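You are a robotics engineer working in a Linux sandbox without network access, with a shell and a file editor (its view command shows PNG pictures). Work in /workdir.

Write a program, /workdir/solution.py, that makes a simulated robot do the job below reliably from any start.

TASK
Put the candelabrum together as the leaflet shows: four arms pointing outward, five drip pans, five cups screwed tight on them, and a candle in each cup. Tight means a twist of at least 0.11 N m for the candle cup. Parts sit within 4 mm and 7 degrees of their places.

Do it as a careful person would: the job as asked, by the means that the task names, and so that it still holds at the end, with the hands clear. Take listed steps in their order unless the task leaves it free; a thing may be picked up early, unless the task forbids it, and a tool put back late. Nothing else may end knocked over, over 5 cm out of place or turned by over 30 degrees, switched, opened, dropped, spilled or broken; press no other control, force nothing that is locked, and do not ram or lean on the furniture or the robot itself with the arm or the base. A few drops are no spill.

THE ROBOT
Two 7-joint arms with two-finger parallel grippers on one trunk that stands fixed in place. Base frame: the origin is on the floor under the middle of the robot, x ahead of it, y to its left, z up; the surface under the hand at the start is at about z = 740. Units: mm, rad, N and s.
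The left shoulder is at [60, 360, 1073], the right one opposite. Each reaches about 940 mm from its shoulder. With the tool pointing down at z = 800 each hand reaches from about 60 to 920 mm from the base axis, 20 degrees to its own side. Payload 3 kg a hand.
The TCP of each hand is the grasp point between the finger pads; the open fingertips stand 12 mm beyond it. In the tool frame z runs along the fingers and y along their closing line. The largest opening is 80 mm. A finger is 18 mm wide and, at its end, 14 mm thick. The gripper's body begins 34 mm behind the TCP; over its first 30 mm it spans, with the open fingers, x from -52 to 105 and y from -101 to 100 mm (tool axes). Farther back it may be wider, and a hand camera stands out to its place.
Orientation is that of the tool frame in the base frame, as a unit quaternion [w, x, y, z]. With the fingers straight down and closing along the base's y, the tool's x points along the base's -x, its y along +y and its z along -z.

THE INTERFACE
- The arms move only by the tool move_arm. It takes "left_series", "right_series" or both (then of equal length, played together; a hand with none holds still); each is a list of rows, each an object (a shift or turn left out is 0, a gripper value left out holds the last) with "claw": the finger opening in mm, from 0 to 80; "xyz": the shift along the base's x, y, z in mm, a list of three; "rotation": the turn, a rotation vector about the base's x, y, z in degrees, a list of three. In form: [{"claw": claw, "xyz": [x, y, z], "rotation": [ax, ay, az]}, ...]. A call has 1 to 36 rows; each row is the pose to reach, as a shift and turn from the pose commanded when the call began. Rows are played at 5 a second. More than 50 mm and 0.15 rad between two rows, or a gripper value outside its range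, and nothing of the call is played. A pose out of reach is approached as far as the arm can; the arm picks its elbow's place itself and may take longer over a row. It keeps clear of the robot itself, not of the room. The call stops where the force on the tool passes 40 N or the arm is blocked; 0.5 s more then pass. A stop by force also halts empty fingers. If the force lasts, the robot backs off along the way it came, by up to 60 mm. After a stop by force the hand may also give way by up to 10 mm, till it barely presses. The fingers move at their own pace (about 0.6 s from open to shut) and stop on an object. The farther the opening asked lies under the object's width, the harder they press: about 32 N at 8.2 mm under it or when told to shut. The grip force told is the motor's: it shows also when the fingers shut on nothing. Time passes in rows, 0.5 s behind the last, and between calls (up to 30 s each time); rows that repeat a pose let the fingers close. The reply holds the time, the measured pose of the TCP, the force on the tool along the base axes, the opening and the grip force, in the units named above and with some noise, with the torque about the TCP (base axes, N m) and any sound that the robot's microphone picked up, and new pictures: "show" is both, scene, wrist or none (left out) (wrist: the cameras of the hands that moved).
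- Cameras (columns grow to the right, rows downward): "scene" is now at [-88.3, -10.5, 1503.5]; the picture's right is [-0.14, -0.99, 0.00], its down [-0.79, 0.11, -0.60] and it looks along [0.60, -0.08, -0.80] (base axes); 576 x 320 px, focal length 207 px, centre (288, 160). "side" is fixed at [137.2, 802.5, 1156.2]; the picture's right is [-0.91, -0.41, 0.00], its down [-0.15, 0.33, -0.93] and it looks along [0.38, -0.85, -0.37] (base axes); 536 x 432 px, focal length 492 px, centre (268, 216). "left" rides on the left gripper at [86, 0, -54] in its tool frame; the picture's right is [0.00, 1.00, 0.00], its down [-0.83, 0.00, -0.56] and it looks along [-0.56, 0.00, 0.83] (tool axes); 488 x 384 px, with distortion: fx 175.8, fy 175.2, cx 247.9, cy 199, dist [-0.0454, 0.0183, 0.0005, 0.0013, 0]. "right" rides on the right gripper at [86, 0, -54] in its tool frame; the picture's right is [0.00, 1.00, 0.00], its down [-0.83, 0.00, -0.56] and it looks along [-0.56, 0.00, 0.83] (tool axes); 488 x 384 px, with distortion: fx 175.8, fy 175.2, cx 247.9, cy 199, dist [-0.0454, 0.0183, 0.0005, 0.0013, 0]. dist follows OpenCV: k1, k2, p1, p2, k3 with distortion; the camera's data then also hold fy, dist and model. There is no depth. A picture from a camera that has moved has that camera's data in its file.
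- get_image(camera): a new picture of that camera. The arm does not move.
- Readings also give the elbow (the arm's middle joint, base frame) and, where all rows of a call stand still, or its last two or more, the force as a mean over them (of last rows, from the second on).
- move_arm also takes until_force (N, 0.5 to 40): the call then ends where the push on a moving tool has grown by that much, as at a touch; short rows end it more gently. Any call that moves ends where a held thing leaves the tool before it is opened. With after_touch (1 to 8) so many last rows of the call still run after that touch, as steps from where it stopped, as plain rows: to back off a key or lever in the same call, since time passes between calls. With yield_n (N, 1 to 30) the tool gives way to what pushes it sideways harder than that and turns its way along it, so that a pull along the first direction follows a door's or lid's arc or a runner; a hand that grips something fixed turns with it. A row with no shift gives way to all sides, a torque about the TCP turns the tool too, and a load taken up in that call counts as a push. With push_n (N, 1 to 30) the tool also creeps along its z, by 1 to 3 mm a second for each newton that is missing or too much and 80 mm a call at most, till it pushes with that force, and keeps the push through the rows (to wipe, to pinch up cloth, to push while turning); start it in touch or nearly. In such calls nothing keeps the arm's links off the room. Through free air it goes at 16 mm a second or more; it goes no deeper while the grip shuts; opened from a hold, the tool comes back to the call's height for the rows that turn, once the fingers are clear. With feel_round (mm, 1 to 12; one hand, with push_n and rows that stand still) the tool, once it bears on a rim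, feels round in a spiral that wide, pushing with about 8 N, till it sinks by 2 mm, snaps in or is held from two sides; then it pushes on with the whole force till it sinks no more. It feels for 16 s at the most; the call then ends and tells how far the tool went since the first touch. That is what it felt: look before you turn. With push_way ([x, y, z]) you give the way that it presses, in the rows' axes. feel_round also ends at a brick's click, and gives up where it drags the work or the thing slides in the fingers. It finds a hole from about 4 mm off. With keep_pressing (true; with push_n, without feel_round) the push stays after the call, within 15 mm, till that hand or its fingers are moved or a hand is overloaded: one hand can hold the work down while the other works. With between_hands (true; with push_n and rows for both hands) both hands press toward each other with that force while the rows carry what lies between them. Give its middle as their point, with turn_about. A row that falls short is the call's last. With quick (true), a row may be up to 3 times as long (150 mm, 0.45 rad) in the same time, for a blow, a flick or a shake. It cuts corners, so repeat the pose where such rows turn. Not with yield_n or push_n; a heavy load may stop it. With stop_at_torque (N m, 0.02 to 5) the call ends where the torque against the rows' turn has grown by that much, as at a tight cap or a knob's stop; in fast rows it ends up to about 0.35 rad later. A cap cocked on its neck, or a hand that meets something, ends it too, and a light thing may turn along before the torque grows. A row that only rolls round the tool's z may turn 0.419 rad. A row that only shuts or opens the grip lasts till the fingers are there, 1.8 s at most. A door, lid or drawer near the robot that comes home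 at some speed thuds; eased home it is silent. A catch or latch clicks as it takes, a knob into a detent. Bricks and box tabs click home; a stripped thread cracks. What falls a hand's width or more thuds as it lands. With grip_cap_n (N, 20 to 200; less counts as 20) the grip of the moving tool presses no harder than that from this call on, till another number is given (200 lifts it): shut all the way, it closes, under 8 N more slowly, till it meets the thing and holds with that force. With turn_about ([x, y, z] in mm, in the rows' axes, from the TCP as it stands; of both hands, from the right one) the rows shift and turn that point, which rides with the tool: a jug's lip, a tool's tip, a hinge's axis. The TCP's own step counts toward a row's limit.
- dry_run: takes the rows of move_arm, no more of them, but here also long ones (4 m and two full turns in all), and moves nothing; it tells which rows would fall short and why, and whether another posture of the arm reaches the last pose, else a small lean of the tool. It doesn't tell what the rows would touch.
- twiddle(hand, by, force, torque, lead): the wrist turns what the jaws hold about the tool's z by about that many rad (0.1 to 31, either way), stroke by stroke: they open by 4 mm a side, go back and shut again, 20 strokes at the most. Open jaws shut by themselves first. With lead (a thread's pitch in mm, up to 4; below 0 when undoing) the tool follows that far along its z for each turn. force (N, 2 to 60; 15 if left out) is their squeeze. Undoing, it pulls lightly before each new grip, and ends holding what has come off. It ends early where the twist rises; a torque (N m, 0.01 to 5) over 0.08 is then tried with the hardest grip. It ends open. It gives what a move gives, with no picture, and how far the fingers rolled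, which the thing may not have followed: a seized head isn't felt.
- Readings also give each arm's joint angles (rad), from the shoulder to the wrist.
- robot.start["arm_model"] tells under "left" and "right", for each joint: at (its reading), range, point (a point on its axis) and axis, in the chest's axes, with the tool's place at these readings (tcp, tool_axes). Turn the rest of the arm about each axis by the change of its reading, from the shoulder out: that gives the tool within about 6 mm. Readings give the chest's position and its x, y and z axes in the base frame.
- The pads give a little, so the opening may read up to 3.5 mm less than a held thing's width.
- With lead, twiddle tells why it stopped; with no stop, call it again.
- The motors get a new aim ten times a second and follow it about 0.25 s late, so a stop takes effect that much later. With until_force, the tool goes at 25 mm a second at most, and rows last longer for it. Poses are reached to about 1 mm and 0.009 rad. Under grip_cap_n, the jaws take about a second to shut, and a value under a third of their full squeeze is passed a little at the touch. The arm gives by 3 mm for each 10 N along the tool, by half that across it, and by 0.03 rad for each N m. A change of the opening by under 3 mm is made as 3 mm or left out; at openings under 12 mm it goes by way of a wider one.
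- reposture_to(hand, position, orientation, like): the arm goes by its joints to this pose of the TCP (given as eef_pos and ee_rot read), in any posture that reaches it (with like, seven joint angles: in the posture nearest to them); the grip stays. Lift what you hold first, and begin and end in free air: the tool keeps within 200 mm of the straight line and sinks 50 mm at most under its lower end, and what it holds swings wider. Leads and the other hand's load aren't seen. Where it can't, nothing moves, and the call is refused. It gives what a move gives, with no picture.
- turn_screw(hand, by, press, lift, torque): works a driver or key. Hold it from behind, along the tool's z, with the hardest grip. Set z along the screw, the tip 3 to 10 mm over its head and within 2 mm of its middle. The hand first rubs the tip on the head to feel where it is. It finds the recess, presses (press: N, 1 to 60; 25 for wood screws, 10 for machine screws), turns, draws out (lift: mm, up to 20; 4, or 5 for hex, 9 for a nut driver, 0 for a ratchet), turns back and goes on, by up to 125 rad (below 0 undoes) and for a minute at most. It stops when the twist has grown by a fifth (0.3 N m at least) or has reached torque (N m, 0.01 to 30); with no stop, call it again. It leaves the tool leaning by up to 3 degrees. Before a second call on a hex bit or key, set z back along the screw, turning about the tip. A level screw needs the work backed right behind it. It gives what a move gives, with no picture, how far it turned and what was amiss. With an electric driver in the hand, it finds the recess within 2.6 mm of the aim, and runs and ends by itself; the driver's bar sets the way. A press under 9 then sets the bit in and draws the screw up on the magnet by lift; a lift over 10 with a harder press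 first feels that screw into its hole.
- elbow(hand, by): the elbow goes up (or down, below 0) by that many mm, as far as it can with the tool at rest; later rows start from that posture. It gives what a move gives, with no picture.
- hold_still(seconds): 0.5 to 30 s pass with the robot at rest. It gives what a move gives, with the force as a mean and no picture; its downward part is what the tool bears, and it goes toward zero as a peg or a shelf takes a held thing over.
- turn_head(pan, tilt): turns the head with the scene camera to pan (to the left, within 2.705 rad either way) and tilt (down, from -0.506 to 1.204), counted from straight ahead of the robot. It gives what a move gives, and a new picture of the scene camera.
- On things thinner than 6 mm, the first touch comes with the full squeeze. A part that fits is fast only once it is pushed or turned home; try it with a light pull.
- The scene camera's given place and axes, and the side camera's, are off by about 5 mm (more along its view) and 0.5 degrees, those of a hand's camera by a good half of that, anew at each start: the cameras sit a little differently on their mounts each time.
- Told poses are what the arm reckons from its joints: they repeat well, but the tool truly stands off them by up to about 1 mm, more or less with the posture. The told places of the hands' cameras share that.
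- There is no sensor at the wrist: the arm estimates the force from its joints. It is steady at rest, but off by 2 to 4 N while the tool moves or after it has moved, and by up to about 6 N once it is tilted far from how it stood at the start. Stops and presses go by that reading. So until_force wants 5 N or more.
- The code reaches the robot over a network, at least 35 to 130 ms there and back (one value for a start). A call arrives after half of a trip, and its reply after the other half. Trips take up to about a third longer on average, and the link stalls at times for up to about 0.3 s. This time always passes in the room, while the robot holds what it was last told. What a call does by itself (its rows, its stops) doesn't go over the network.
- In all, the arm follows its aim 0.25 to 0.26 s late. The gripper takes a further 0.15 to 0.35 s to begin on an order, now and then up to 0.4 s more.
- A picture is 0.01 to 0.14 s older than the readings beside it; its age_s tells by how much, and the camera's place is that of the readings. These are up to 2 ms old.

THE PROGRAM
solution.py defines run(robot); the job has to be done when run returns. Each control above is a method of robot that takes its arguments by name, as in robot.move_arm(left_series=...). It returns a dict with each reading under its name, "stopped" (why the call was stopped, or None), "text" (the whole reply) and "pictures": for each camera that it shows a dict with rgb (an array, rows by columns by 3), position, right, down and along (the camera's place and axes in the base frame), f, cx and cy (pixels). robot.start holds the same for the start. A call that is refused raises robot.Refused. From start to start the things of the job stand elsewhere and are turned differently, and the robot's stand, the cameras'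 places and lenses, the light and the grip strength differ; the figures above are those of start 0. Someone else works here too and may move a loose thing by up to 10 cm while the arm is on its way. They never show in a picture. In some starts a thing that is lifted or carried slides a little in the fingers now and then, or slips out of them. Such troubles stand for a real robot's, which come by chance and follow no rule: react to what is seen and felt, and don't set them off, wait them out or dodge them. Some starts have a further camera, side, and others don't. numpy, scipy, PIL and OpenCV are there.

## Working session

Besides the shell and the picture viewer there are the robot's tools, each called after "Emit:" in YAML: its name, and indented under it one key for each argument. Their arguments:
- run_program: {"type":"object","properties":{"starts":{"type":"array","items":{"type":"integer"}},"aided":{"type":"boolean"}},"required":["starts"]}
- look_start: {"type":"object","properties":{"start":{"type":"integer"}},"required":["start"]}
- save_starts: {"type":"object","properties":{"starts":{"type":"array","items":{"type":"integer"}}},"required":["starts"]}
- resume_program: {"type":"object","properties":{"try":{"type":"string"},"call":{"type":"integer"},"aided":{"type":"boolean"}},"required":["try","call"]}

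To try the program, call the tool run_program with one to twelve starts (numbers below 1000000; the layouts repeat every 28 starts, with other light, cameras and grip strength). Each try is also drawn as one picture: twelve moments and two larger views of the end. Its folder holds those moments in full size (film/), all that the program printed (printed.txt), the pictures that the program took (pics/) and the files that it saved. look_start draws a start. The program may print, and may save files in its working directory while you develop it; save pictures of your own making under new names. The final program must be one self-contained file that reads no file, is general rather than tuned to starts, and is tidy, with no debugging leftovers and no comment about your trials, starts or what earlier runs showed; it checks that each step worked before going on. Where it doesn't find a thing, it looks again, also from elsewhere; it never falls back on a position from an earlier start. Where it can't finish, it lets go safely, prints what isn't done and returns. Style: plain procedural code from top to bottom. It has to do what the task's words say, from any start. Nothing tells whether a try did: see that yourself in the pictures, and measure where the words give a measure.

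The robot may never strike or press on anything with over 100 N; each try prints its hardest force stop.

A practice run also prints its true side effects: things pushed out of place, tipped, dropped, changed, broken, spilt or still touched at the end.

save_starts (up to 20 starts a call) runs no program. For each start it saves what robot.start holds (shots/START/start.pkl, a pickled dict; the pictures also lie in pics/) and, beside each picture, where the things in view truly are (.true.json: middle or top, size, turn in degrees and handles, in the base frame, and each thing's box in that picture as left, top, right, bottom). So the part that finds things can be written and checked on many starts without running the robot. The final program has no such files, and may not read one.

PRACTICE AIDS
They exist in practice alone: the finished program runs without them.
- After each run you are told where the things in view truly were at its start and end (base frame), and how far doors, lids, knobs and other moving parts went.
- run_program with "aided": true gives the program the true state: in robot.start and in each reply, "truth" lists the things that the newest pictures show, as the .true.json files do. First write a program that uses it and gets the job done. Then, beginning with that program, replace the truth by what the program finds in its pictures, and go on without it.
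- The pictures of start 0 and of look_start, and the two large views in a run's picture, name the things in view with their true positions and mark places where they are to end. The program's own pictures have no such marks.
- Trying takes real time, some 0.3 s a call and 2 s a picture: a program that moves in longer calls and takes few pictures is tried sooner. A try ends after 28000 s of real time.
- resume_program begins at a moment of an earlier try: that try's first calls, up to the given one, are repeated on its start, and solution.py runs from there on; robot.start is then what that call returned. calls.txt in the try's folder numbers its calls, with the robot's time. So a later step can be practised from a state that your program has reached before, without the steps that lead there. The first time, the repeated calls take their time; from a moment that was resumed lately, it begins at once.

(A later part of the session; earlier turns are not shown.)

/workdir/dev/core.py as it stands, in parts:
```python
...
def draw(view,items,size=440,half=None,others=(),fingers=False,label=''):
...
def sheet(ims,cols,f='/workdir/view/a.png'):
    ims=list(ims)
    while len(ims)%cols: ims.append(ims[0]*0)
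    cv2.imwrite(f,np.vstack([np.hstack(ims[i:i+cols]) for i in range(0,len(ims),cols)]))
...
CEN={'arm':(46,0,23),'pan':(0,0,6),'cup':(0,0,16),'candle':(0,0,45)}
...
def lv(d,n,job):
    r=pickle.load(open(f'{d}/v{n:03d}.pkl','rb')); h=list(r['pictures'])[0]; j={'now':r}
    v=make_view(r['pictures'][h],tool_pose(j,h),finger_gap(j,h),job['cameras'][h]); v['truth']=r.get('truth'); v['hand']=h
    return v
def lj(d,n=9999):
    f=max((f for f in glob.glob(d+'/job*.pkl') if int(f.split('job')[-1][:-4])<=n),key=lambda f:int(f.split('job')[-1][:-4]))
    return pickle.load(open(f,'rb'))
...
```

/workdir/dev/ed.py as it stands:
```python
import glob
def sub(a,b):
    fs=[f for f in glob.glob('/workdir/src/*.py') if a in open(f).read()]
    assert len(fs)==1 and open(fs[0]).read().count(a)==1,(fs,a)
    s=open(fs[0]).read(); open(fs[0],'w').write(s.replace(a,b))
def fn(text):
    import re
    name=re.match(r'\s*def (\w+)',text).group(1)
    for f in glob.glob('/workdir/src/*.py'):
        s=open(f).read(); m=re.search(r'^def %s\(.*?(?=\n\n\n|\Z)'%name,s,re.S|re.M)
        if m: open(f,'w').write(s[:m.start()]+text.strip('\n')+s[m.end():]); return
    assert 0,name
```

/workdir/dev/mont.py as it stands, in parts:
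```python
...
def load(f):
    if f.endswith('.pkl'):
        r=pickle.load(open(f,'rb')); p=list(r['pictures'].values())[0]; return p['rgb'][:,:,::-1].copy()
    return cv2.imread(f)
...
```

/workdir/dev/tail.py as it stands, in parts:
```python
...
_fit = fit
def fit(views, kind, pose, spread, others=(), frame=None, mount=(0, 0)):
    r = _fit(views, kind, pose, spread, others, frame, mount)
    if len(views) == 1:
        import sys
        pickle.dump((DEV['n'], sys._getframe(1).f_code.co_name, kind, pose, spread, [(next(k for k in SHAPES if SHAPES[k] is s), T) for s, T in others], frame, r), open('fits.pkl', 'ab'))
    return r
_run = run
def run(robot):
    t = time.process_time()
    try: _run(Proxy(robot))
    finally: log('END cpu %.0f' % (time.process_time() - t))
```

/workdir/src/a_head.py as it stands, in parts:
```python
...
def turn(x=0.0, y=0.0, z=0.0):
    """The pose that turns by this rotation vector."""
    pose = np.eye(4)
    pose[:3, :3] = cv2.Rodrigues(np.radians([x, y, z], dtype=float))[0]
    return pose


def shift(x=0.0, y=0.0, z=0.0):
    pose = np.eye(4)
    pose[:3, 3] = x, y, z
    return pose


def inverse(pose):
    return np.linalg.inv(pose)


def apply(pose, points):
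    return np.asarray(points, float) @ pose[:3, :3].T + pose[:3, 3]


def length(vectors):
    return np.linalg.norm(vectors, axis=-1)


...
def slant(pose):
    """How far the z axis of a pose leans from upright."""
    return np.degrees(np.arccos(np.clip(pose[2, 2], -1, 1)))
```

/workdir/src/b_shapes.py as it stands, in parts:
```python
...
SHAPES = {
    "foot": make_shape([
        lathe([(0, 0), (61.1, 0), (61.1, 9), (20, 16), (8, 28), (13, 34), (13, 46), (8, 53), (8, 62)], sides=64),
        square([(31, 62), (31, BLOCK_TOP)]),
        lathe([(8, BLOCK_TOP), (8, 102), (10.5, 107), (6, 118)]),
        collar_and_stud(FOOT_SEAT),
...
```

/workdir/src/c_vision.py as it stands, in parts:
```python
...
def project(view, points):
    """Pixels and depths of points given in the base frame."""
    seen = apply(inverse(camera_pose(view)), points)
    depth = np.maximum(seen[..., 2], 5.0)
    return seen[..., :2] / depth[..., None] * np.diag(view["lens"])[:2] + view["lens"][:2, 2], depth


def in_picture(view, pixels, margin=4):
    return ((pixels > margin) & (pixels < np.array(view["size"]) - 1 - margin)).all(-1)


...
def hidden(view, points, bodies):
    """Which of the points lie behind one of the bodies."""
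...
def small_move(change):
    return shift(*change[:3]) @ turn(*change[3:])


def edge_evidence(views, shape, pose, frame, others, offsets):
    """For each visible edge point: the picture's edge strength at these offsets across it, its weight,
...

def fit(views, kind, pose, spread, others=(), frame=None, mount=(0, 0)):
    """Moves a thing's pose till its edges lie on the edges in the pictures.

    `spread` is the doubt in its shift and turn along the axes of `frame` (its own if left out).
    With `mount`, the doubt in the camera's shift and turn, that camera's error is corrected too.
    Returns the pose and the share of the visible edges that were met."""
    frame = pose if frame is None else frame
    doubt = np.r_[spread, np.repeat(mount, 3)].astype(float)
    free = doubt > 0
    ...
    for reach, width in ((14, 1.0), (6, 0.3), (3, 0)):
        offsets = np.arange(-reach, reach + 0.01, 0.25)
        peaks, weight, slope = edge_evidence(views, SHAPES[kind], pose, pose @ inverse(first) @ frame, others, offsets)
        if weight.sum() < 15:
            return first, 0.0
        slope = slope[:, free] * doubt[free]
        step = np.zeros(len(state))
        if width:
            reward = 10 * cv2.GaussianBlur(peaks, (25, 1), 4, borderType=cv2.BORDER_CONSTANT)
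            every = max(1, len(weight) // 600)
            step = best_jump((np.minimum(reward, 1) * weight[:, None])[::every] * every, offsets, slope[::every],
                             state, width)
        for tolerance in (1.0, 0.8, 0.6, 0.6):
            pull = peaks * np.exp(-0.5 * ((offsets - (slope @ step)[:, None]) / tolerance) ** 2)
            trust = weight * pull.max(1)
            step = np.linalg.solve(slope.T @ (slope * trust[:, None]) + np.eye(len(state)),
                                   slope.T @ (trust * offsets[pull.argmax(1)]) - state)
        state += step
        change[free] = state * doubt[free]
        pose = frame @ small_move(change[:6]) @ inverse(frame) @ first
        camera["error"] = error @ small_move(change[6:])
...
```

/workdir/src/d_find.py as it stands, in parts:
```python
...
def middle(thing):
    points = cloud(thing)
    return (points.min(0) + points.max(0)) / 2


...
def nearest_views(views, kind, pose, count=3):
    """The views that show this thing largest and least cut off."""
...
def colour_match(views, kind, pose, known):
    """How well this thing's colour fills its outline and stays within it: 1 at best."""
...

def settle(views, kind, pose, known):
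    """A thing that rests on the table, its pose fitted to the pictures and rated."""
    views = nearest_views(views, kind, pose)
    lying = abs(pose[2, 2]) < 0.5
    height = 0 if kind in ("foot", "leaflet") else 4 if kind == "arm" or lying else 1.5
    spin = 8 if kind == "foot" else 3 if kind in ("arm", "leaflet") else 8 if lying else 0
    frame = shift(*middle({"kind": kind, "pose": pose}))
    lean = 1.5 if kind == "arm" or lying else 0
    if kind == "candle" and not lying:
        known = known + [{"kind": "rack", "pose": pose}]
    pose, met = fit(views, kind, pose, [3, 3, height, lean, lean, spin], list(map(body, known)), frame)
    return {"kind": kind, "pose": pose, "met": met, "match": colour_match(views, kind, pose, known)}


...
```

View /workdir/view/a.png

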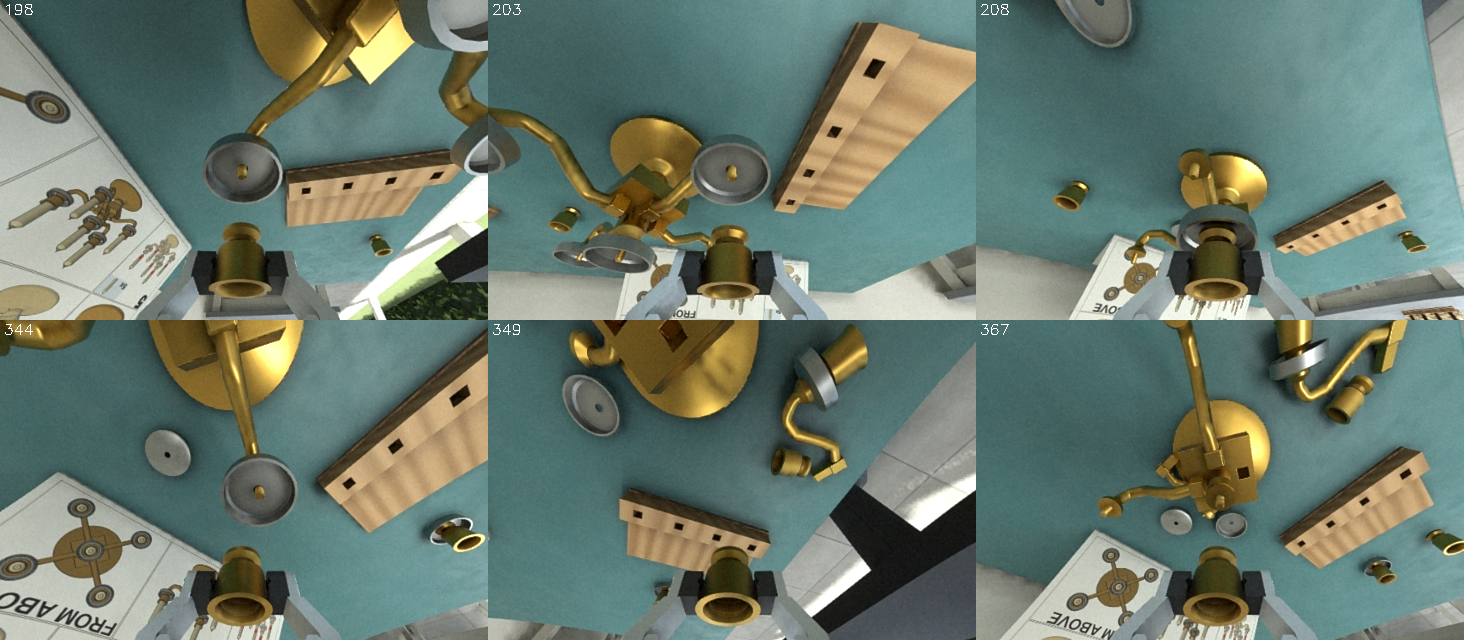

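```bash
cd /workdir && cat > dev/a.py <<'EOF'
exec(open('/workdir/dev/core.py').read())
best=[]
for d in ['runs/015_start7','runs/015_start5','runs/015_start6','runs/014_start3']:
    job=lj(d,30); L=[t for t in job['things'] if t['kind']=='leaflet'][0]
    for f in sorted(glob.glob(d+'/v*.pkl')):
        v=lv(d,int(f[-7:-4]),job)
        y,z=np.meshgrid(np.linspace(0,-210,700),np.linspace(240,110,500))
        P=apply(L['pose'],np.stack([0.576*z,y,z],-1)); px,dep=project(v,P)
        c=P[60:160:20,360:560:40].reshape(-1,3)
        ok=(in_picture(v,project(v,c)[0])&~hidden(v,c,[v['fingers']])).all()
        if ok:
            a=px[100,460]-px[100,450]; b=px[110,450]-px[100,450]
            best.append((min(np.linalg.svd(np.array([a,b]))[1])*(dep[100,450]/length(P[100,450]-v['told'][:3,3]))**.5,f,cv2.remap(v['rgb'],px.astype(np.float32),None,cv2.INTER_CUBIC)))
            best=sorted(best,key=lambda b:-b[0])[:2]
print([(b[0],b[1]) for b in best])
cv2.imwrite('view/a.png',np.hstack([b[2][...,::-1] for b in best]))
EOF
python3 dev/a.py; sed -n '/^\[5[4-9]/,/^\[69/p' runs/015_start5/log.txt | cut -c1-190|head -14; sed -n '/^\[9[6-9]/,/^\[133/p' runs/015_start5/log.txt | cut -c1-190 | grep -v "refresh [pc]"| head -30;  sed -n '/^\[7[0-9]/,/^\[109/p' runs/015_start6/log.txt | cut -c1-190 | grep -v "refresh [pc]" | head -20
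```

```text
[(np.float64(2.0487857211079548), 'runs/014_start3/v008.pkl')]
[55 150]    mounted arm (580.4 -135.7 802.0 yaw 134.8 sl 1.1) met 0.71 match 0.96 by [ 0.01 -0.57  0.01] ERR [0.7 0.2 0.1]
[57 150] PLAN arm(772.5 39.2 736.8 yaw 71.4 sl 2.0) m0.54 c0.87 left (773.8 43.0 774.2 yaw -109 tilt 12 lean 0) -> 0 (612.0 -133.3 839.4 yaw -135 tilt 10 lean 0) cost 8.2
[58 154]    refresh arm(778.7 37.6 740.2 yaw 75.6 sl 2.1) m0.58 c0.71 by [ 6.2  -1.53  3.34]  ERR [ 3.4 -0.   0.5]
[58 154]    refresh pan(674.5 22.1 739.9 yaw 0.0 sl 0.0) m0.66 c0.72 by [0.06 0.89 0.78]  ERR [-0.5  0.1 -0.1]
[58 154]    refresh arm(731.0 67.2 740.0 yaw -90.3 sl 1.7) m0.61 c0.90 by [-0.99  0.92  2.53]  ERR [-0.2  0.6  0.6]
[60 158] TROUBLE the hand met something on its way down to the arm
[63 159] PLAN arm(778.7 37.6 740.2 yaw 75.6 sl 2.1) m0.58 c0.71 left (779.7 41.6 777.5 yaw -104 tilt 12 lean 0) -> 0 (612.0 -133.3 839.4 yaw -135 tilt 10 lean -0) cost 8.0
[64 161]    refresh arm(778.8 37.3 740.5 yaw 75.9 sl 2.5) m0.56 c0.71 by [ 0.11 -0.33  0.37]  ERR [ 3.5 -1.2  0.5]
[64 161]    refresh pan(675.0 22.2 740.0 yaw 0.0 sl 0.0) m0.66 c0.75 by [0.55 0.05 0.05]  ERR [ 0.   0.2 -0. ]
[64 161]    refresh arm(731.5 67.3 740.2 yaw -90.5 sl 1.8) m0.63 c0.91 by [0.53 0.05 0.2 ]  ERR [0.3 0.6 0.8]
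[66 165] TROUBLE the hand met something on its way down to the arm
[69 166] PLAN arm(778.8 37.3 740.5 yaw 75.9 sl 2.5) m0.56 c0.71 left (780.2 41.4 777.8 yaw -104 tilt 12 lean 0) -> 0 (612.0 -133.3 839.4 yaw -135 tilt 10 lean 1) cost 8.0
[96 218]    mounted arm (579.2 -165.2 802.9 yaw -134.8 sl 1.1) met 0.64 match 0.95 by [-0.13  0.72  0.91] ERR [-0.5 -0.2  1. ]
[98 218] PLAN arm(400.3 -7.8 739.9 yaw -28.5 sl 2.2) m0.55 c0.85 right (404.1 -9.0 777.2 yaw -28 tilt -12 lean 0) -> 3 (610.9 -167.9 839.4 yaw -45 tilt -10 lean 1) cost 7.1
[99 223]    refresh arm(401.3 -8.2 739.1 yaw -28.6 sl 1.5) m0.60 c0.90 by [ 1.02 -0.34 -0.77]  ERR [ 0.3 -1.1  0.2]
[104 230]    held arm gap 13.7 met 0.72 by [-0.22  0.49 -0.34] [-1.01  0.56  0.04] ERR [ 0.7 -1.4 -0.6]
[104 230] IDENT arm 4 -> 3
[105 234]    held arm gap 13.7 met 0.76 by [-2.56 -0.17  0.86] [-0.11 -1.94 -0.43] ERR [ 1.7 -2.5 -0.2]
[105 234]    mounted foot (594.4 -151.0 740.4 yaw 44.9 sl 0.0) met 0.70 match 0.98 by [0.18 0.08 0.45] 
[105 234]    goal (610.0 -166.0 840.5 yaw -45 tilt -12 lean -0) target (609.2 -165.9 802.0 yaw -45.1 sl 0.0)
[107 237]    lowered [ 0.77  0.57 17.55] [-1.6, -0.6, -1.1] True
[108 242]    STOP move_arm stopped in row 3 (right hand): it sank and bears again, or is held from two sides; the commanded pose is now the measured one
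[108 242]    FELT [ 2.77 -2.13 10.45] [-1.0, -0.6, -1.2]
[110 245]    held arm gap 13.7 met 0.74 by [ 0.99  0.14 -0.14] [ 0.33  1.18 -0.23] ERR [ 1.1 -2.8 -0.6]
[110 245]    mounted foot (594.4 -151.1 740.3 yaw 44.9 sl 0.0) met 0.71 match 0.98 by [-0.02 -0.12  0.27] 
[110 245]    goal (609.9 -166.4 840.2 yaw -45 tilt -11 lean 0) target (609.2 -166.0 802.0 yaw -45.1 sl 0.0)
[112 248]    lowered [ 0.61  0.13 17.97] [-1.0, -1.8, -1.2] True
[113 252]    STOP move_arm stopped in row 3 (right hand): it sank and bears again, or is held from two sides; the commanded pose is now the measured one
[113 252]    FELT [ 1.31 -1.37  2.07] [2.1, -0.1, -7.9]
[115 256]    off aim right [ 0.16 -0.02  2.48] [0.04 0.08 0.  ] (611.2 -167.8 867.3 yaw 135.0 sl 170.0)
[116 257]    off aim right [ 0.73 -0.02  2.18] [-0.02 -0.04 -0.  ] (611.3 -167.8 892.8 yaw 135.0 sl 170.0)
[116 257]    mounted arm (609.8 -166.2 805.6 yaw -45.1 sl 1.1) met 0.67 match 0.82 by [ 0.62 -0.18  3.63] ERR [-0.4 -1.1 -0.3]
[119 261] PLAN pan(442.4 288.3 737.3 yaw 0.0 sl 0.0) m0.65 c0.84 left (442.4 288.3 754.0 yaw -60 tilt 0 lean 0) -> 1 (517.1 -73.9 851.1 yaw -85 tilt 0 lean -0) cost 2.5
[125 273]    held pan gap 49.1 met 0.49 by [ 6.49  0.1  -4.47] [-0.87  3.12  0.  ] ERR [-2.7  4.9  4.6]
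[125 273] IDENT pan 4 -> 1
[126 276]    held pan gap 49.1 met 0.55 by [-0.54  0.47  0.21] [-0.54 -0.17  0.4 ] ERR [0.2 5.6 4.4]
[126 276]    mounted arm (580.6 -135.5 802.3 yaw 135.0 sl 1.1) met 0.70 match 0.89 by [1.06 1.35 0.29] ERR [0.8 0.4 0.4]
[126 276]    goal (518.1 -78.7 847.3 yaw -85 tilt 3 lean -2) target (517.9 -72.8 834.3 yaw 135.0 sl 0.0)
[128 279]    lowered [-0.22 -0.44 15.31] [-0.4, -1.0, 2.2] True
[129 288]    STOP move_arm stopped in row 3 (left hand): it sank and bears again, or is held from two sides; the commanded pose is now the measured one
[129 288]    FELT [0.28 3.66 4.81] [0.8, -0.4, 2.0]
[131 291]    held pan gap 49.1 met 0.62 by [-3.22 -0.48  2.91] [ 1.45  9.37 -0.35] ERR [-0.2  1.   0.5]
[70 171]    mounted arm (609.4 -35.2 802.7 yaw 43.9 sl 1.1) met 0.65 match 0.97 by [-0.94  0.82  0.71] ERR [-0.2 -0.   0.8]
[73 177] PLAN arm(482.9 83.8 740.3 yaw -168.2 sl 2.3) m0.64 c0.85 right (478.4 82.9 777.5 yaw 12 tilt 18 lean 0) -> 2 (578.3 -67.8 839.3 yaw 45 tilt 16 lean -0) cost 12.3
[74 182]    refresh arm(482.9 81.4 740.4 yaw -168.1 sl 4.8) m0.54 c0.91 by [ 0.05 -2.41  0.11]  ERR [ 0.7 -0.6  0.6]
[76 185] TROUBLE the hand met something on its way down to the arm
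[79 187] PLAN arm(482.9 81.4 740.4 yaw -168.1 sl 4.8) m0.54 c0.91 right (478.0 82.9 777.5 yaw 12 tilt 18 lean 0) -> 2 (578.5 -68.0 839.3 yaw 45 tilt 16 lean 4) cost 13.3
[80 188]    refresh arm(482.9 81.9 740.4 yaw -168.0 sl 4.7) m0.59 c0.91 by [0.03 0.5  0.04]  ERR [ 0.7 -0.2  0.5]
[82 192] TROUBLE the hand met something on its way down to the arm
[85 194] PLAN arm(482.9 81.9 740.4 yaw -168.0 sl 4.7) m0.59 c0.91 right (478.0 83.3 777.5 yaw 12 tilt 18 lean 0) -> 2 (578.5 -67.9 839.3 yaw 45 tilt 16 lean 4) cost 13.3
[86 196]    refresh arm(482.9 81.7 740.2 yaw -167.9 sl 4.9) m0.56 c0.91 by [-0.04 -0.21 -0.25]  ERR [ 0.8 -0.3  0.5]
[88 199] TROUBLE the hand met something on its way down to the arm
[91 200] PLAN arm(482.9 81.7 740.2 yaw -167.9 sl 4.9) m0.56 c0.91 right (477.9 83.3 777.2 yaw 12 tilt 20 lean 0) -> 2 (578.4 -68.1 839.3 yaw 45 tilt 18 lean 4) cost 12.6
[92 202]    refresh arm(482.9 81.6 740.1 yaw -168.0 sl 5.0) m0.53 c0.91 by [ 0.01 -0.06 -0.05]  ERR [ 0.8 -0.3  0.5]
[94 206] TROUBLE the hand met something on its way down to the arm
[97 207] PLAN arm(482.9 81.6 740.1 yaw -168.0 sl 5.0) m0.53 c0.91 right (478.0 83.3 777.2 yaw 12 tilt 20 lean 0) -> 2 (578.4 -68.1 839.3 yaw 45 tilt 18 lean 5) cost 12.6
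[98 209]    refresh arm(483.0 81.7 740.1 yaw -168.0 sl 4.7) m0.55 c0.91 by [ 0.08  0.09 -0.02]  ERR [ 0.9 -0.3  0.4]
[100 213] TROUBLE the hand met something on its way down to the arm
[103 214] PLAN arm(483.0 81.7 740.1 yaw -168.0 sl 4.7) m0.55 c0.91 right (478.2 83.2 777.2 yaw 12 tilt 18 lean 0) -> 2 (578.5 -68.0 839.3 yaw 45 tilt 16 lean 4) cost 13.4
[104 216]    refresh arm(483.1 81.5 740.3 yaw -168.1 sl 4.9) m0.52 c0.91 by [ 0.07 -0.19  0.25]  ERR [ 0.9 -0.4  0.5]
[106 219]    off aim right [-0.43  0.17  3.35] [ 0.7  -0.32  0.05] (478.1 83.1 777.4 yaw -168.1 sl 162.0)
[107 221]    off aim right [-0.24  0.83  1.78] [ 0.2  -0.41  0.21] (478.0 83.2 778.1 yaw -168.1 sl 161.9)[ WARN:0@11.030] global loadsave.cpp:1063 imwrite_ Unsupported depth image for selected encoder is fallbacked to CV_8U.
```

View /workdir/view/a.png

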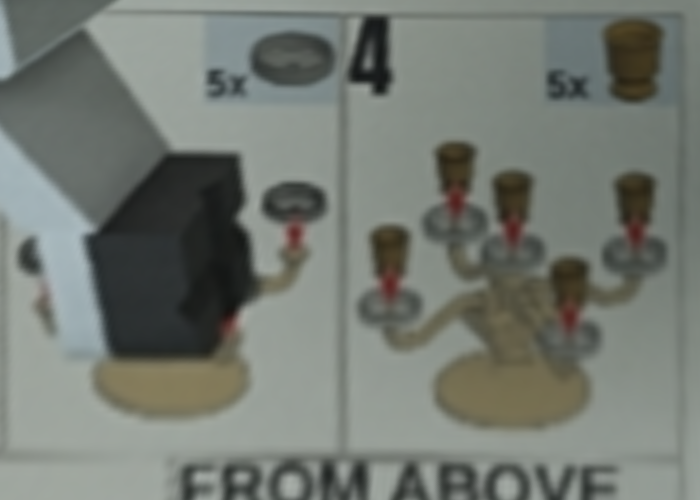

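```bash
cd /workdir && cat > dev/bench.py <<'EOF'
exec(open('/workdir/dev/core.py').read())
def fits(d):
    f=open(d+'/fits.pkl','rb')
    while True:
        try: yield pickle.load(f)
        except EOFError: return
def err(v,kind,T):
    if kind not in CEN: return None
    L=[t for t in v['truth'] or [] if t['name'].endswith(kind)]
    if not L: return None
    c=apply(T,CEN[kind]); t=min(L,key=lambda t:length(c-t['centre'])); e=c-t['centre']
    return (e,t) if length(e)<14 else None
def cases(dirs):
    for d in dirs:
        job=lj(d,30); last=None
        for rec in fits(d):
            n=rec[0]
            if not os.path.exists(f'{d}/v{n:03d}.pkl'): continue
            if last!=n: v=lv(d,n,job); last=n
            yield d,v,rec
EOF
cat > dev/a.py <<'EOF'
exec(open('/workdir/dev/bench.py').read())
ims=[];N=0
for d,v,(n,who,kind,pose,spread,others,frame,(T,met)) in cases(['runs/015_start5','runs/015_start6','runs/014_start3','runs/014_start4','runs/013_start2']):
    e=err(v,kind,T)
    if e is None: continue
    N+=1
    if length(e[0])>3:
        print(d,n,who,kind,e[0],'%.2f'%met,e[1]['tilt'],'%.1f'%slant(T))
        if (d[-1],n) in (('5',58),('5',105),('5',125),('5',126),('5',175),('5',206)): ims.append(draw(v,[(kind,T)],360,others=[(SHAPES[k],P) for k,P in others],label=f'{n} {kind}'))
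print(N); sheet(ims,4)
EOF
python3 dev/a.py
```

```text
runs/015_start5 58 settle arm [ 3.36 -0.02  0.47] 0.58 2 2.1
runs/015_start5 64 settle arm [ 3.47 -1.2   0.53] 0.56 2 2.5
runs/015_start5 70 settle arm [ 3.21 -0.24  0.44] 0.59 2 2.2
runs/015_start5 110 measure_load arm [ 1.05 -2.79 -0.64] 0.74 4 1.5
runs/015_start5 125 measure_load pan [-2.75  4.92  4.64] 0.49 0 3.2
runs/015_start5 126 measure_load pan [0.18 5.62 4.44] 0.55 0 3.4
runs/015_start5 175 measure_load pan [-5.31 -1.82  5.75] 0.43 0 4.5
runs/015_start5 175 measure_mounted arm [ 1.32  0.18 -3.95] 0.49 1 1.1
runs/015_start5 180 measure_load pan [-6.41 -1.14  6.21] 0.45 0 5.1
runs/015_start5 185 measure_load pan [-7.27 -1.42  6.19] 0.46 4 1.1
runs/015_start5 206 measure_load pan [-1.21 -3.19  1.79] 0.48 3 4.5
runs/015_start5 212 measure_mounted pan [-0.56 -5.18  6.25] 0.60 1 1.1
runs/015_start5 222 measure_load pan [-5.91 -2.19  6.56] 0.44 0 5.1
runs/015_start5 227 measure_load pan [-8.12 -3.23  3.71] 0.41 19 10.7
runs/015_start5 232 measure_load pan [-12.64  -2.94   2.99] 0.34 9 1.5
runs/015_start5 243 settle pan [-5.4  -1.79  6.  ] 0.56 0 2.9
runs/015_start5 247 settle pan [-2.92 -0.85  2.31] 0.63 0 2.9
runs/015_start5 258 measure_mounted pan [ 0.   -4.77  4.34] 0.55 1 1.1
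runs/013_start2 110 settle cup [ 2.18 -2.    1.29] 0.50 83 85.5
268
```

View /workdir/view/a.png

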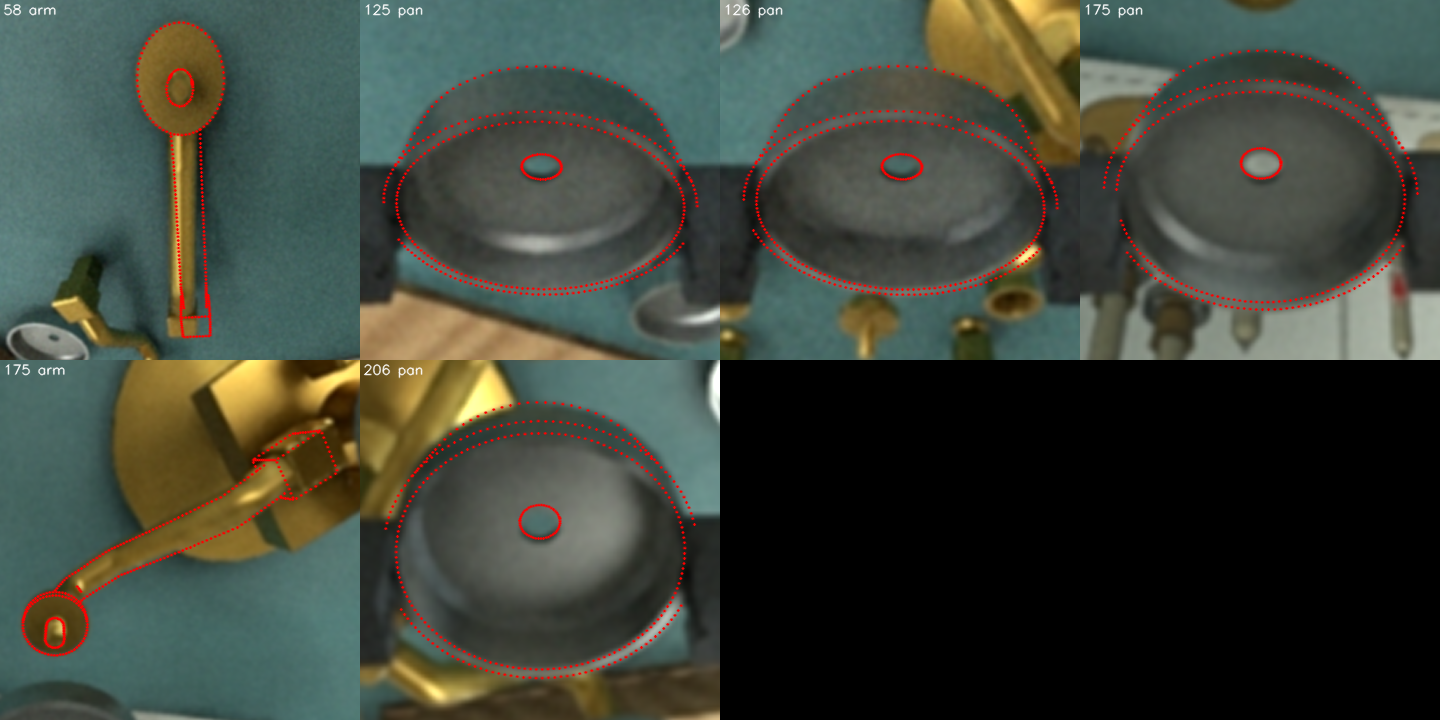

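```bash
cd /workdir && cat > dev/mkbench.py <<'EOF'
exec(open('/workdir/dev/bench.py').read())
C=[]
for d,v,rec in cases(sys.argv[1:]):
    n,who,kind,pose,spread,others,frame,(T,met)=rec
    if '015_start7' in d and n>205 or '013_start0' in d and n>112 or '015_start5' in d and n>270: continue
    e=err(v,kind,T)
    if e is None or e[1]['tilt']>3: continue
    t=e[1]; yaw=t['yaw'] if kind=='arm' else 0
    P=turn(z=yaw)@turn(y=t['tilt'] if kind=='arm' else 0); P[:3,3]=t['centre']-apply(P,CEN[kind])
    C.append((d,n,who,kind,P,others))
pickle.dump(C,open('dev/bench.pkl','wb')); print(len(C))
EOF
python3 dev/mkbench.py runs/015_start* runs/014_start* runs/013_start*
cat > dev/b.py <<'EOF'
exec(open('/workdir/dev/bench.py').read())
old_fit=fit
def best_jump2(peaks, weight, offsets, slope, start, width, K=60, tols=(2.5, 2, 1.5, 1.2, 1, 0.8, 0.7)):
    trial = width * np.random.default_rng(0).normal(size=(K, len(start))) * np.linspace(0, 1.5, K)[:, None]
    outer = (slope[:, :, None] * slope[:, None]).reshape(len(slope), -1)
    for tolerance in tols:
        bell = np.exp(-0.5 * ((offsets[:, None] - offsets) / tolerance) ** 2)
        at = np.arange(len(peaks)), np.clip(np.searchsorted(offsets, trial @ slope.T - 0.125), 0, len(offsets) - 1)
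        mass = (peaks @ bell)[at] + 1e-9
        trust = weight * np.minimum(mass, 1)
        score = trust.sum(1) - 0.5 * ((start + trial) ** 2).sum(1)
        pull = (trust * (peaks * offsets @ bell)[at] / mass) @ slope - start
        trial = np.linalg.solve((trust @ outer).reshape(K, len(start), -1) + np.eye(len(start)), pull[..., None])[..., 0]
    return trial[score.argmax()]
import inspect
s=open('/workdir/src/c_vision.py').read(); s=s[s.index('def fit('):]
a=s.index('            reward = 10'); b=s.index('        for tolerance in')
exec(s[:a].replace('def fit','def new_fit')+'            step = best_jump2(peaks, weight, offsets, slope, state, width)\n'+s[b:])
C=pickle.load(open('dev/bench.pkl','rb')); rng=np.random.default_rng(1); R={}; jobs={}
for d,n,who,kind,P,others in C[int(sys.argv[1])::2]:
    if kind=='candle': continue
    v=lv(d,n,jobs.setdefault(d,lj(d,30))); oth=[(SHAPES[k],T) for k,T in others]
    if who=='measure_load': frame=v['tool']; sp=[[.3,.3,.3,.3,.5,.3],[2,.5,2,1.5,4,1.5]]; pert=[.4,.2,.4,.3,.3,.3]
    elif who=='settle':
        frame=shift(*middle({'kind':kind,'pose':P})); sp=[[3,3,.3,0,0,3],[3,3,4,1.5,1.5,3]] if kind=='arm' else [[3,3,.3,0,0,0],[3,3,1.5,0,0,0]]; pert=[2,2,0,0,0,2]
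    else: frame=shift(*P[:3,3]); sp=[[1.5,1.5,.3,0,0,2.5],[1.5,1.5,2.5,0,0,2.5]] if kind=='arm' else [[3,3,.3,0,0,0],[3,3,2.5,0,0,0]]; pert=[1,1,0,0,0,2] if kind=='arm' else [2,2,0,0,0,0]
    S=frame@small_move(rng.normal(size=6)*pert)@inverse(frame)@P
    row=[]
    for f,s_ in ((old_fit,sp[1]),(new_fit,sp[1]),(old_fit,sp[0]),(new_fit,sp[0])):
        t=time.process_time(); T,met=f([v],kind,S,s_,oth,frame)
        row.append((length(apply(T,CEN[kind])-apply(P,CEN[kind])),met,time.process_time()-t))
    R.setdefault((who,kind),[]).append(row)
    if max(r[0] for r in row)>2.5: print(d[5:],n,who,kind,' | '.join('%.1f %.2f'%r[:2] for r in row))
for k,r in sorted(R.items()):
    r=np.array(r); print(k,len(r),'rms',np.sqrt((r[...,0]**2).mean(0)),'met',r[...,1].mean(0),'min',r[...,1].min(0),'t',r[...,2].mean(0))
EOF
export OMP_NUM_THREADS=1 OPENBLAS_NUM_THREADS=1; python3 dev/b.py 0 > /tmp/o0 & python3 dev/b.py 1 > /tmp/o1; wait; cat /tmp/o0 /tmp/o1
```

```text
371
015_start5 58 settle arm 9.9 0.38 | 7.4 0.36 | 9.8 0.33 | 8.4 0.33
015_start5 70 settle arm 3.5 0.57 | 1.1 0.59 | 3.2 0.58 | 0.8 0.55
015_start5 126 measure_load pan 6.2 0.55 | 0.4 0.59 | 0.4 0.59 | 0.4 0.59
015_start5 180 measure_load pan 8.4 0.45 | 8.4 0.45 | 0.3 0.47 | 0.3 0.47
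015_start5 253 measure_load pan 4.5 0.55 | 1.6 0.58 | 0.9 0.56 | 0.9 0.56
015_start6 191 measure_mounted arm 2.4 0.70 | 2.5 0.70 | 1.8 0.68 | 1.8 0.68
014_start3 28 settle arm 0.3 0.64 | 0.3 0.64 | 4.4 0.58 | 0.3 0.63
013_start0 34 measure_load arm 2.3 0.54 | 2.7 0.51 | 1.0 0.32 | 1.3 0.31
013_start3 41 settle arm 5.5 0.34 | 0.9 0.62 | 5.3 0.33 | 1.8 0.35
('measure_load', 'arm') 17 rms [1.13 1.25 1.   1.01] met [0.67 0.67 0.62 0.63] min [0.54 0.51 0.32 0.31] t [0.03 0.03 0.03 0.03]
('measure_load', 'cup') 10 rms [1.07 1.07 0.9  0.9 ] met [0.73 0.73 0.72 0.72] min [0.57 0.57 0.56 0.56] t [0.04 0.03 0.04 0.03]
('measure_load', 'pan') 30 rms [2.24 1.77 0.77 0.74] met [0.59 0.59 0.58 0.58] min [0.45 0.45 0.34 0.45] t [0.04 0.04 0.04 0.04]
('measure_mounted', 'arm') 16 rms [1.51 1.53 0.96 0.97] met [0.68 0.68 0.67 0.67] min [0.56 0.56 0.56 0.56] t [0.04 0.03 0.04 0.03]
('measure_mounted', 'cup') 12 rms [1.08 1.07 0.85 0.85] met [0.75 0.75 0.75 0.75] min [0.57 0.57 0.57 0.56] t [0.04 0.03 0.04 0.03]
('measure_mounted', 'pan') 16 rms [1.34 1.34 0.96 0.96] met [0.69 0.69 0.68 0.68] min [0.52 0.53 0.52 0.52] t [0.05 0.04 0.05 0.04]
('settle', 'arm') 22 rms [2.78 2.   2.82 2.1 ] met [0.59 0.59 0.57 0.56] min [0.34 0.36 0.33 0.33] t [0.04 0.03 0.04 0.03]
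('settle', 'cup') 12 rms [1.32 1.32 1.16 1.16] met [0.79 0.79 0.78 0.78] min [0.73 0.72 0.71 0.72] t [0.03 0.03 0.03 0.03]
('settle', 'pan') 32 rms [0.91 0.91 0.82 0.82] met [0.74 0.74 0.73 0.73] min [0.5 0.5 0.5 0.5] t [0.04 0.03 0.04 0.03]
015_start5 44 settle arm 2.4 0.57 | 2.4 0.58 | 2.5 0.57 | 2.5 0.57
015_start5 64 settle arm 3.7 0.56 | 3.3 0.57 | 3.6 0.56 | 3.6 0.56
015_start5 125 measure_load pan 6.6 0.48 | 0.7 0.50 | 0.4 0.51 | 0.4 0.51
015_start5 206 measure_mounted arm 2.6 0.71 | 2.6 0.72 | 0.4 0.69 | 0.4 0.68
015_start6 118 settle pan 1.9 0.68 | 1.9 0.68 | 2.8 0.67 | 2.8 0.67
015_start6 135 settle arm 3.2 0.50 | 3.2 0.50 | 2.9 0.51 | 1.4 0.55
015_start7 60 settle arm 0.9 0.64 | 3.5 0.53 | 0.9 0.62 | 0.9 0.62
015_start7 90 settle arm 7.8 0.29 | 1.0 0.57 | 3.6 0.58 | 6.2 0.30
014_start4 65 measure_mounted pan 1.2 0.57 | 11.6 0.43 | 0.5 0.56 | 0.5 0.56
013_start0 29 settle arm 4.9 0.40 | 5.1 0.42 | 2.0 0.44 | 3.3 0.40
013_start2 29 settle pan 2.2 0.51 | 2.2 0.51 | 3.7 0.51 | 3.7 0.50
013_start2 98 settle arm 1.8 0.59 | 1.8 0.59 | 3.0 0.59 | 3.0 0.58
('measure_load', 'arm') 18 rms [1.12 1.12 0.74 0.78] met [0.72 0.72 0.7  0.7 ] min [0.58 0.57 0.56 0.58] t [0.03 0.03 0.03 0.03]
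('measure_load', 'cup') 9 rms [0.97 0.97 0.91 0.91] met [0.75 0.75 0.75 0.75] min [0.66 0.65 0.65 0.66] t [0.04 0.03 0.03 0.03]
('measure_load', 'pan') 28 rms [1.52 0.89 0.66 0.66] met [0.58 0.58 0.58 0.58] min [0.43 0.44 0.43 0.43] t [0.04 0.03 0.04 0.03]
('measure_mounted', 'arm') 25 rms [1.4  1.42 0.89 0.91] met [0.65 0.66 0.65 0.65] min [0.54 0.55 0.54 0.54] t [0.04 0.04 0.04 0.04]
('measure_mounted', 'cup') 10 rms [1.22 1.23 0.73 0.73] met [0.76 0.76 0.76 0.76] min [0.7  0.71 0.68 0.68] t [0.04 0.03 0.04 0.03]
('measure_mounted', 'pan') 24 rms [1.29 2.68 0.93 0.93] met [0.66 0.66 0.65 0.65] min [0.5  0.43 0.49 0.49] t [0.05 0.04 0.05 0.04]
('settle', 'arm') 16 rms [2.89 2.25 2.05 2.4 ] met [0.56 0.58 0.58 0.56] min [0.29 0.42 0.44 0.3 ] t [0.04 0.03 0.04 0.03]
('settle', 'cup') 8 rms [1.32 1.33 1.25 1.25] met [0.79 0.79 0.79 0.79] min [0.72 0.72 0.72 0.72] t [0.03 0.03 0.03 0.03]
('settle', 'pan') 30 rms [0.96 0.97 1.13 1.14] met [0.72 0.72 0.71 0.71] min [0.51 0.51 0.51 0.5 ] t [0.04 0.03 0.04 0.03]
```

```bash
cd /workdir && cat > dev/a.py <<'EOF'
from ed import *
fn('''
def best_jump(peaks, weight, offsets, slope, start, count):
    """The change, in units of the doubt, that lays the most edge points on picture edges; from so many guesses."""
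    trial = np.random.default_rng(0).normal(size=(count, len(start))) * np.linspace(0, 1.5, count)[:, None]
    squares = (slope[:, :, None] * slope[:, None]).reshape(len(slope), -1)
    for tolerance in (2.5, 1.7, 1.2, 1.0, 0.8, 0.7, 0.6, 0.6)[3 * (count == 1):]:
        bell = np.exp(-0.5 * ((offsets[:, None] - offsets) / tolerance) ** 2) + 1e-12
        at = np.arange(len(peaks)), np.searchsorted(offsets[:-1] + 0.125, trial @ slope.T)
        mass = (peaks @ bell)[at] + 1e-9
        trust = weight * np.minimum(mass, 1)
        best = np.argmax(trust.sum(1) - 0.5 * ((start + trial) ** 2).sum(1))
        pull = (trust * (peaks * offsets @ bell)[at] / mass) @ slope - start
        stiffness = (trust @ squares).reshape(count, len(start), -1) + np.eye(len(start))
        trial = np.linalg.solve(stiffness, pull[..., None])[..., 0]
    return trial[best], trust[best].sum() / weight.sum()
''')
fn('''
def fit(views, kind, pose, spread, others=(), frame=None, mount=(0, 0)):
    """Moves a thing's pose till its edges lie on the edges in the pictures.

    `spread` is the doubt in its shift and turn along the axes of `frame` (its own if left out).
    With `mount`, the doubt in the camera's shift and turn, that camera's error is corrected too.
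    Returns the pose and the share of the visible edges that were met."""
    frame = pose if frame is None else frame
    doubt = np.r_[spread, np.repeat(mount, 3)].astype(float)
    free = doubt > 0
    camera = views[0]["camera"]
    first, error = pose, camera["error"]
    state, change = np.zeros(free.sum()), np.zeros(12)
    for reach, count in ((26, 120), (10, 40), (3, 1)):
        offsets = np.arange(-reach, reach + 0.01, 0.25)
        peaks, weight, slope = edge_evidence(views, SHAPES[kind], pose, pose @ inverse(first) @ frame, others, offsets)
        if weight.sum() < 15:
            return first, 0.0
        step, met = best_jump(peaks, weight, offsets, slope[:, free] * doubt[free], state, count)
        state += step
        change[free] = state * doubt[free]
        pose = frame @ small_move(change[:6]) @ inverse(frame) @ first
        camera["error"] = error @ small_move(change[6:])
    return pose, met


def wary_fit(views, kind, pose, usual, rare, others, frame):
    """Fits with the usual doubt and with the large one of a rare case, which has to do clearly better to count."""
    near, far = (fit(views, kind, pose, spread, list(map(body, others)), frame) for spread in (usual, rare))
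    return far if far[1] > near[1] + 0.08 else near
''')
fn('''
def settle(views, kind, pose, known):
    """A thing that rests on the table or on something low, its pose fitted to the pictures and rated."""
    views = nearest_views(views, kind, pose)
    lying = abs(pose[2, 2]) < 0.5
    spin = 8 if kind == "foot" or lying else 3 if kind in ("arm", "leaflet") else 0
    usual = [3, 3, 1, 2, 2, spin] if lying else [3, 3, 0.3, 0, 0, spin]
    rare = [6, 6, 0, 0, 0, spin] if kind in ("foot", "leaflet") else [4, 4, 4, 3, 3, spin]
    if kind == "candle" and not lying:
        known = known + [{"kind": "rack", "pose": pose}]
    pose, met = wary_fit(views, kind, pose, usual, rare, known, shift(*middle({"kind": kind, "pose": pose})))
    return {"kind": kind, "pose": pose, "met": met, "match": colour_match(views, kind, pose, known)}
''')
EOF
cd dev && python3 a.py && cd .. && cat > dev/b.py <<'EOF'
exec(open('/workdir/dev/bench.py').read())
C=pickle.load(open('dev/bench.pkl','rb')); rng=np.random.default_rng(1); R={}; jobs={}
for d,n,who,kind,P,others in C[int(sys.argv[1])::2]:
    v=lv(d,n,jobs.setdefault(d,lj(d,30))); oth=[(SHAPES[k],T) for k,T in others]
    if who=='measure_load': frame=v['tool']; sp=[[.3,.7,.3,1.2,.4,.8],[2,.7,4,1.2,6,.8]]; perts=[[.4,.2,.4,.3,.3,.3],[1,.2,4,.3,5,.3]]
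    elif who=='settle':
        frame=shift(*middle({'kind':kind,'pose':P})); sp=[[3,3,.3,0,0,3*(kind=='arm')],[4,4,4,3,3,3*(kind=='arm')]]; perts=[[2,2,0,0,0,2],[3,3,3,1,1,2]]
    else: frame=shift(*P[:3,3]); sp=[[1.5,1.5,.3,0,0,2.5],[3,3,3,0,0,2.5]] if kind=='arm' else [[3,3,.3,0,0,0],[4,4,3,0,0,0]]; perts=[[1,1,0,0,0,2],[1,1,3,0,0,2]] if kind=='arm' else [[2,2,0,0,0,0],[2,2,3,0,0,0]]
    for i,pert in enumerate(perts):
        S=frame@small_move(rng.normal(size=6)*pert)@inverse(frame)@P
        row=[]
        for s_ in sp:
            t=time.process_time(); T,met=fit([v],kind,S,s_,oth,frame)
            row.append((length(apply(T,CEN[kind])-apply(P,CEN[kind])),met,time.process_time()-t))
        for m in (.03,.05,.08): row.append(row[1] if row[1][1]>row[0][1]+m else row[0])
        R.setdefault((i,who,kind),[]).append(row)
        if row[3][0]>3 and i==0: print(d[5:],n,who,kind,' | '.join('%.1f %.2f'%r[:2] for r in row[:2]))
pickle.dump(R,open('/tmp/R'+sys.argv[1],'wb'))
EOF
export OMP_NUM_THREADS=1 OPENBLAS_NUM_THREADS=1; python3 dev/b.py 0 > /tmp/o0 & python3 dev/b.py 1 > /tmp/o1; wait; cat /tmp/o0 /tmp/o1; python3 -c "
import pickle,numpy as np
np.set_printoptions(precision=2,suppress=True,linewidth=170)
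A,B=[pickle.load(open('/tmp/R%d'%i,'rb')) for i in (0,1)]
for k in sorted(A):
    r=np.array(A[k]+B.get(k,[])); print(*k,len(r),'rms',np.sqrt((r[...,0]**2).mean(0)),'met',r[:,:2,1].mean(0),'min',r[:,3,1].min().round(2),'t',r[:,0,2].mean().round(2))"
```

```text
015_start5 70 settle arm 3.2 0.59 | 3.1 0.60
015_start5 64 settle arm 3.7 0.57 | 0.4 0.58
013_start2 29 settle pan 3.6 0.50 | 2.4 0.53
013_start2 224 measure_mounted candle 0.7 0.53 | 3.6 0.58
0 measure_load arm 35 rms [0.88 1.19 1.1  1.   1.  ] met [0.68 0.69] min 0.51 t 0.04
0 measure_load candle 12 rms [1.   1.29 1.15 1.15 1.15] met [0.78 0.81] min 0.67 t 0.03
0 measure_load cup 19 rms [0.92 1.03 0.92 0.92 0.92] met [0.73 0.74] min 0.57 t 0.04
0 measure_load pan 58 rms [0.72 0.91 0.71 0.72 0.72] met [0.59 0.59] min 0.44 t 0.05
0 measure_mounted arm 41 rms [0.94 1.51 1.05 0.94 0.94] met [0.66 0.67] min 0.55 t 0.05
0 measure_mounted candle 6 rms [1.11 1.93 1.83 1.81 1.11] met [0.73 0.75] min 0.58 t 0.03
0 measure_mounted cup 22 rms [0.8  1.2  0.93 0.93 0.8 ] met [0.76 0.76] min 0.56 t 0.04
0 measure_mounted pan 40 rms [0.93 1.29 0.97 0.93 0.93] met [0.67 0.68] min 0.5 t 0.06
0 settle arm 38 rms [1.38 1.72 1.41 1.38 1.38] met [0.59 0.6 ] min 0.44 t 0.05
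0 settle candle 18 rms [1.14 1.46 1.32 1.15 1.14] met [0.83 0.85] min 0.71 t 0.03
0 settle cup 20 rms [1.2  1.4  1.27 1.2  1.2 ] met [0.79 0.79] min 0.71 t 0.04
0 settle pan 62 rms [0.97 1.15 0.97 0.97 0.97] met [0.73 0.73] min 0.5 t 0.05
1 measure_load arm 35 rms [6.42 4.94 4.83 5.33 5.98] met [0.44 0.59] min 0.07 t 0.04
1 measure_load candle 12 rms [6.15 1.28 1.28 1.25 1.25] met [0.52 0.81] min 0.69 t 0.03
1 measure_load cup 19 rms [3.01 1.05 1.07 1.1  1.14] met [0.51 0.74] min 0.57 t 0.04
1 measure_load pan 58 rms [3.26 1.23 1.21 1.23 1.25] met [0.46 0.59] min 0.41 t 0.05
1 measure_mounted arm 41 rms [2.42 1.59 1.61 1.58 1.58] met [0.62 0.67] min 0.51 t 0.05
1 measure_mounted candle 6 rms [4.33 2.26 2.98 2.98 2.98] met [0.69 0.75] min 0.58 t 0.03
1 measure_mounted cup 22 rms [3.32 1.19 1.25 1.31 1.22] met [0.67 0.76] min 0.57 t 0.04
1 measure_mounted pan 40 rms [2.83 1.28 1.33 1.32 1.59] met [0.6  0.68] min 0.5 t 0.05
1 settle arm 38 rms [4.07 2.93 2.29 2.36 2.35] met [0.5  0.58] min 0.34 t 0.05
1 settle candle 18 rms [4.59 3.23 2.05 2.05 2.05] met [0.6  0.83] min 0.58 t 0.03
1 settle cup 20 rms [3.48 1.57 1.57 1.57 1.5 ] met [0.65 0.79] min 0.69 t 0.04
1 settle pan 62 rms [4.07 1.21 1.4  1.72 1.92] met [0.64 0.73] min 0.48 t 0.05
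```

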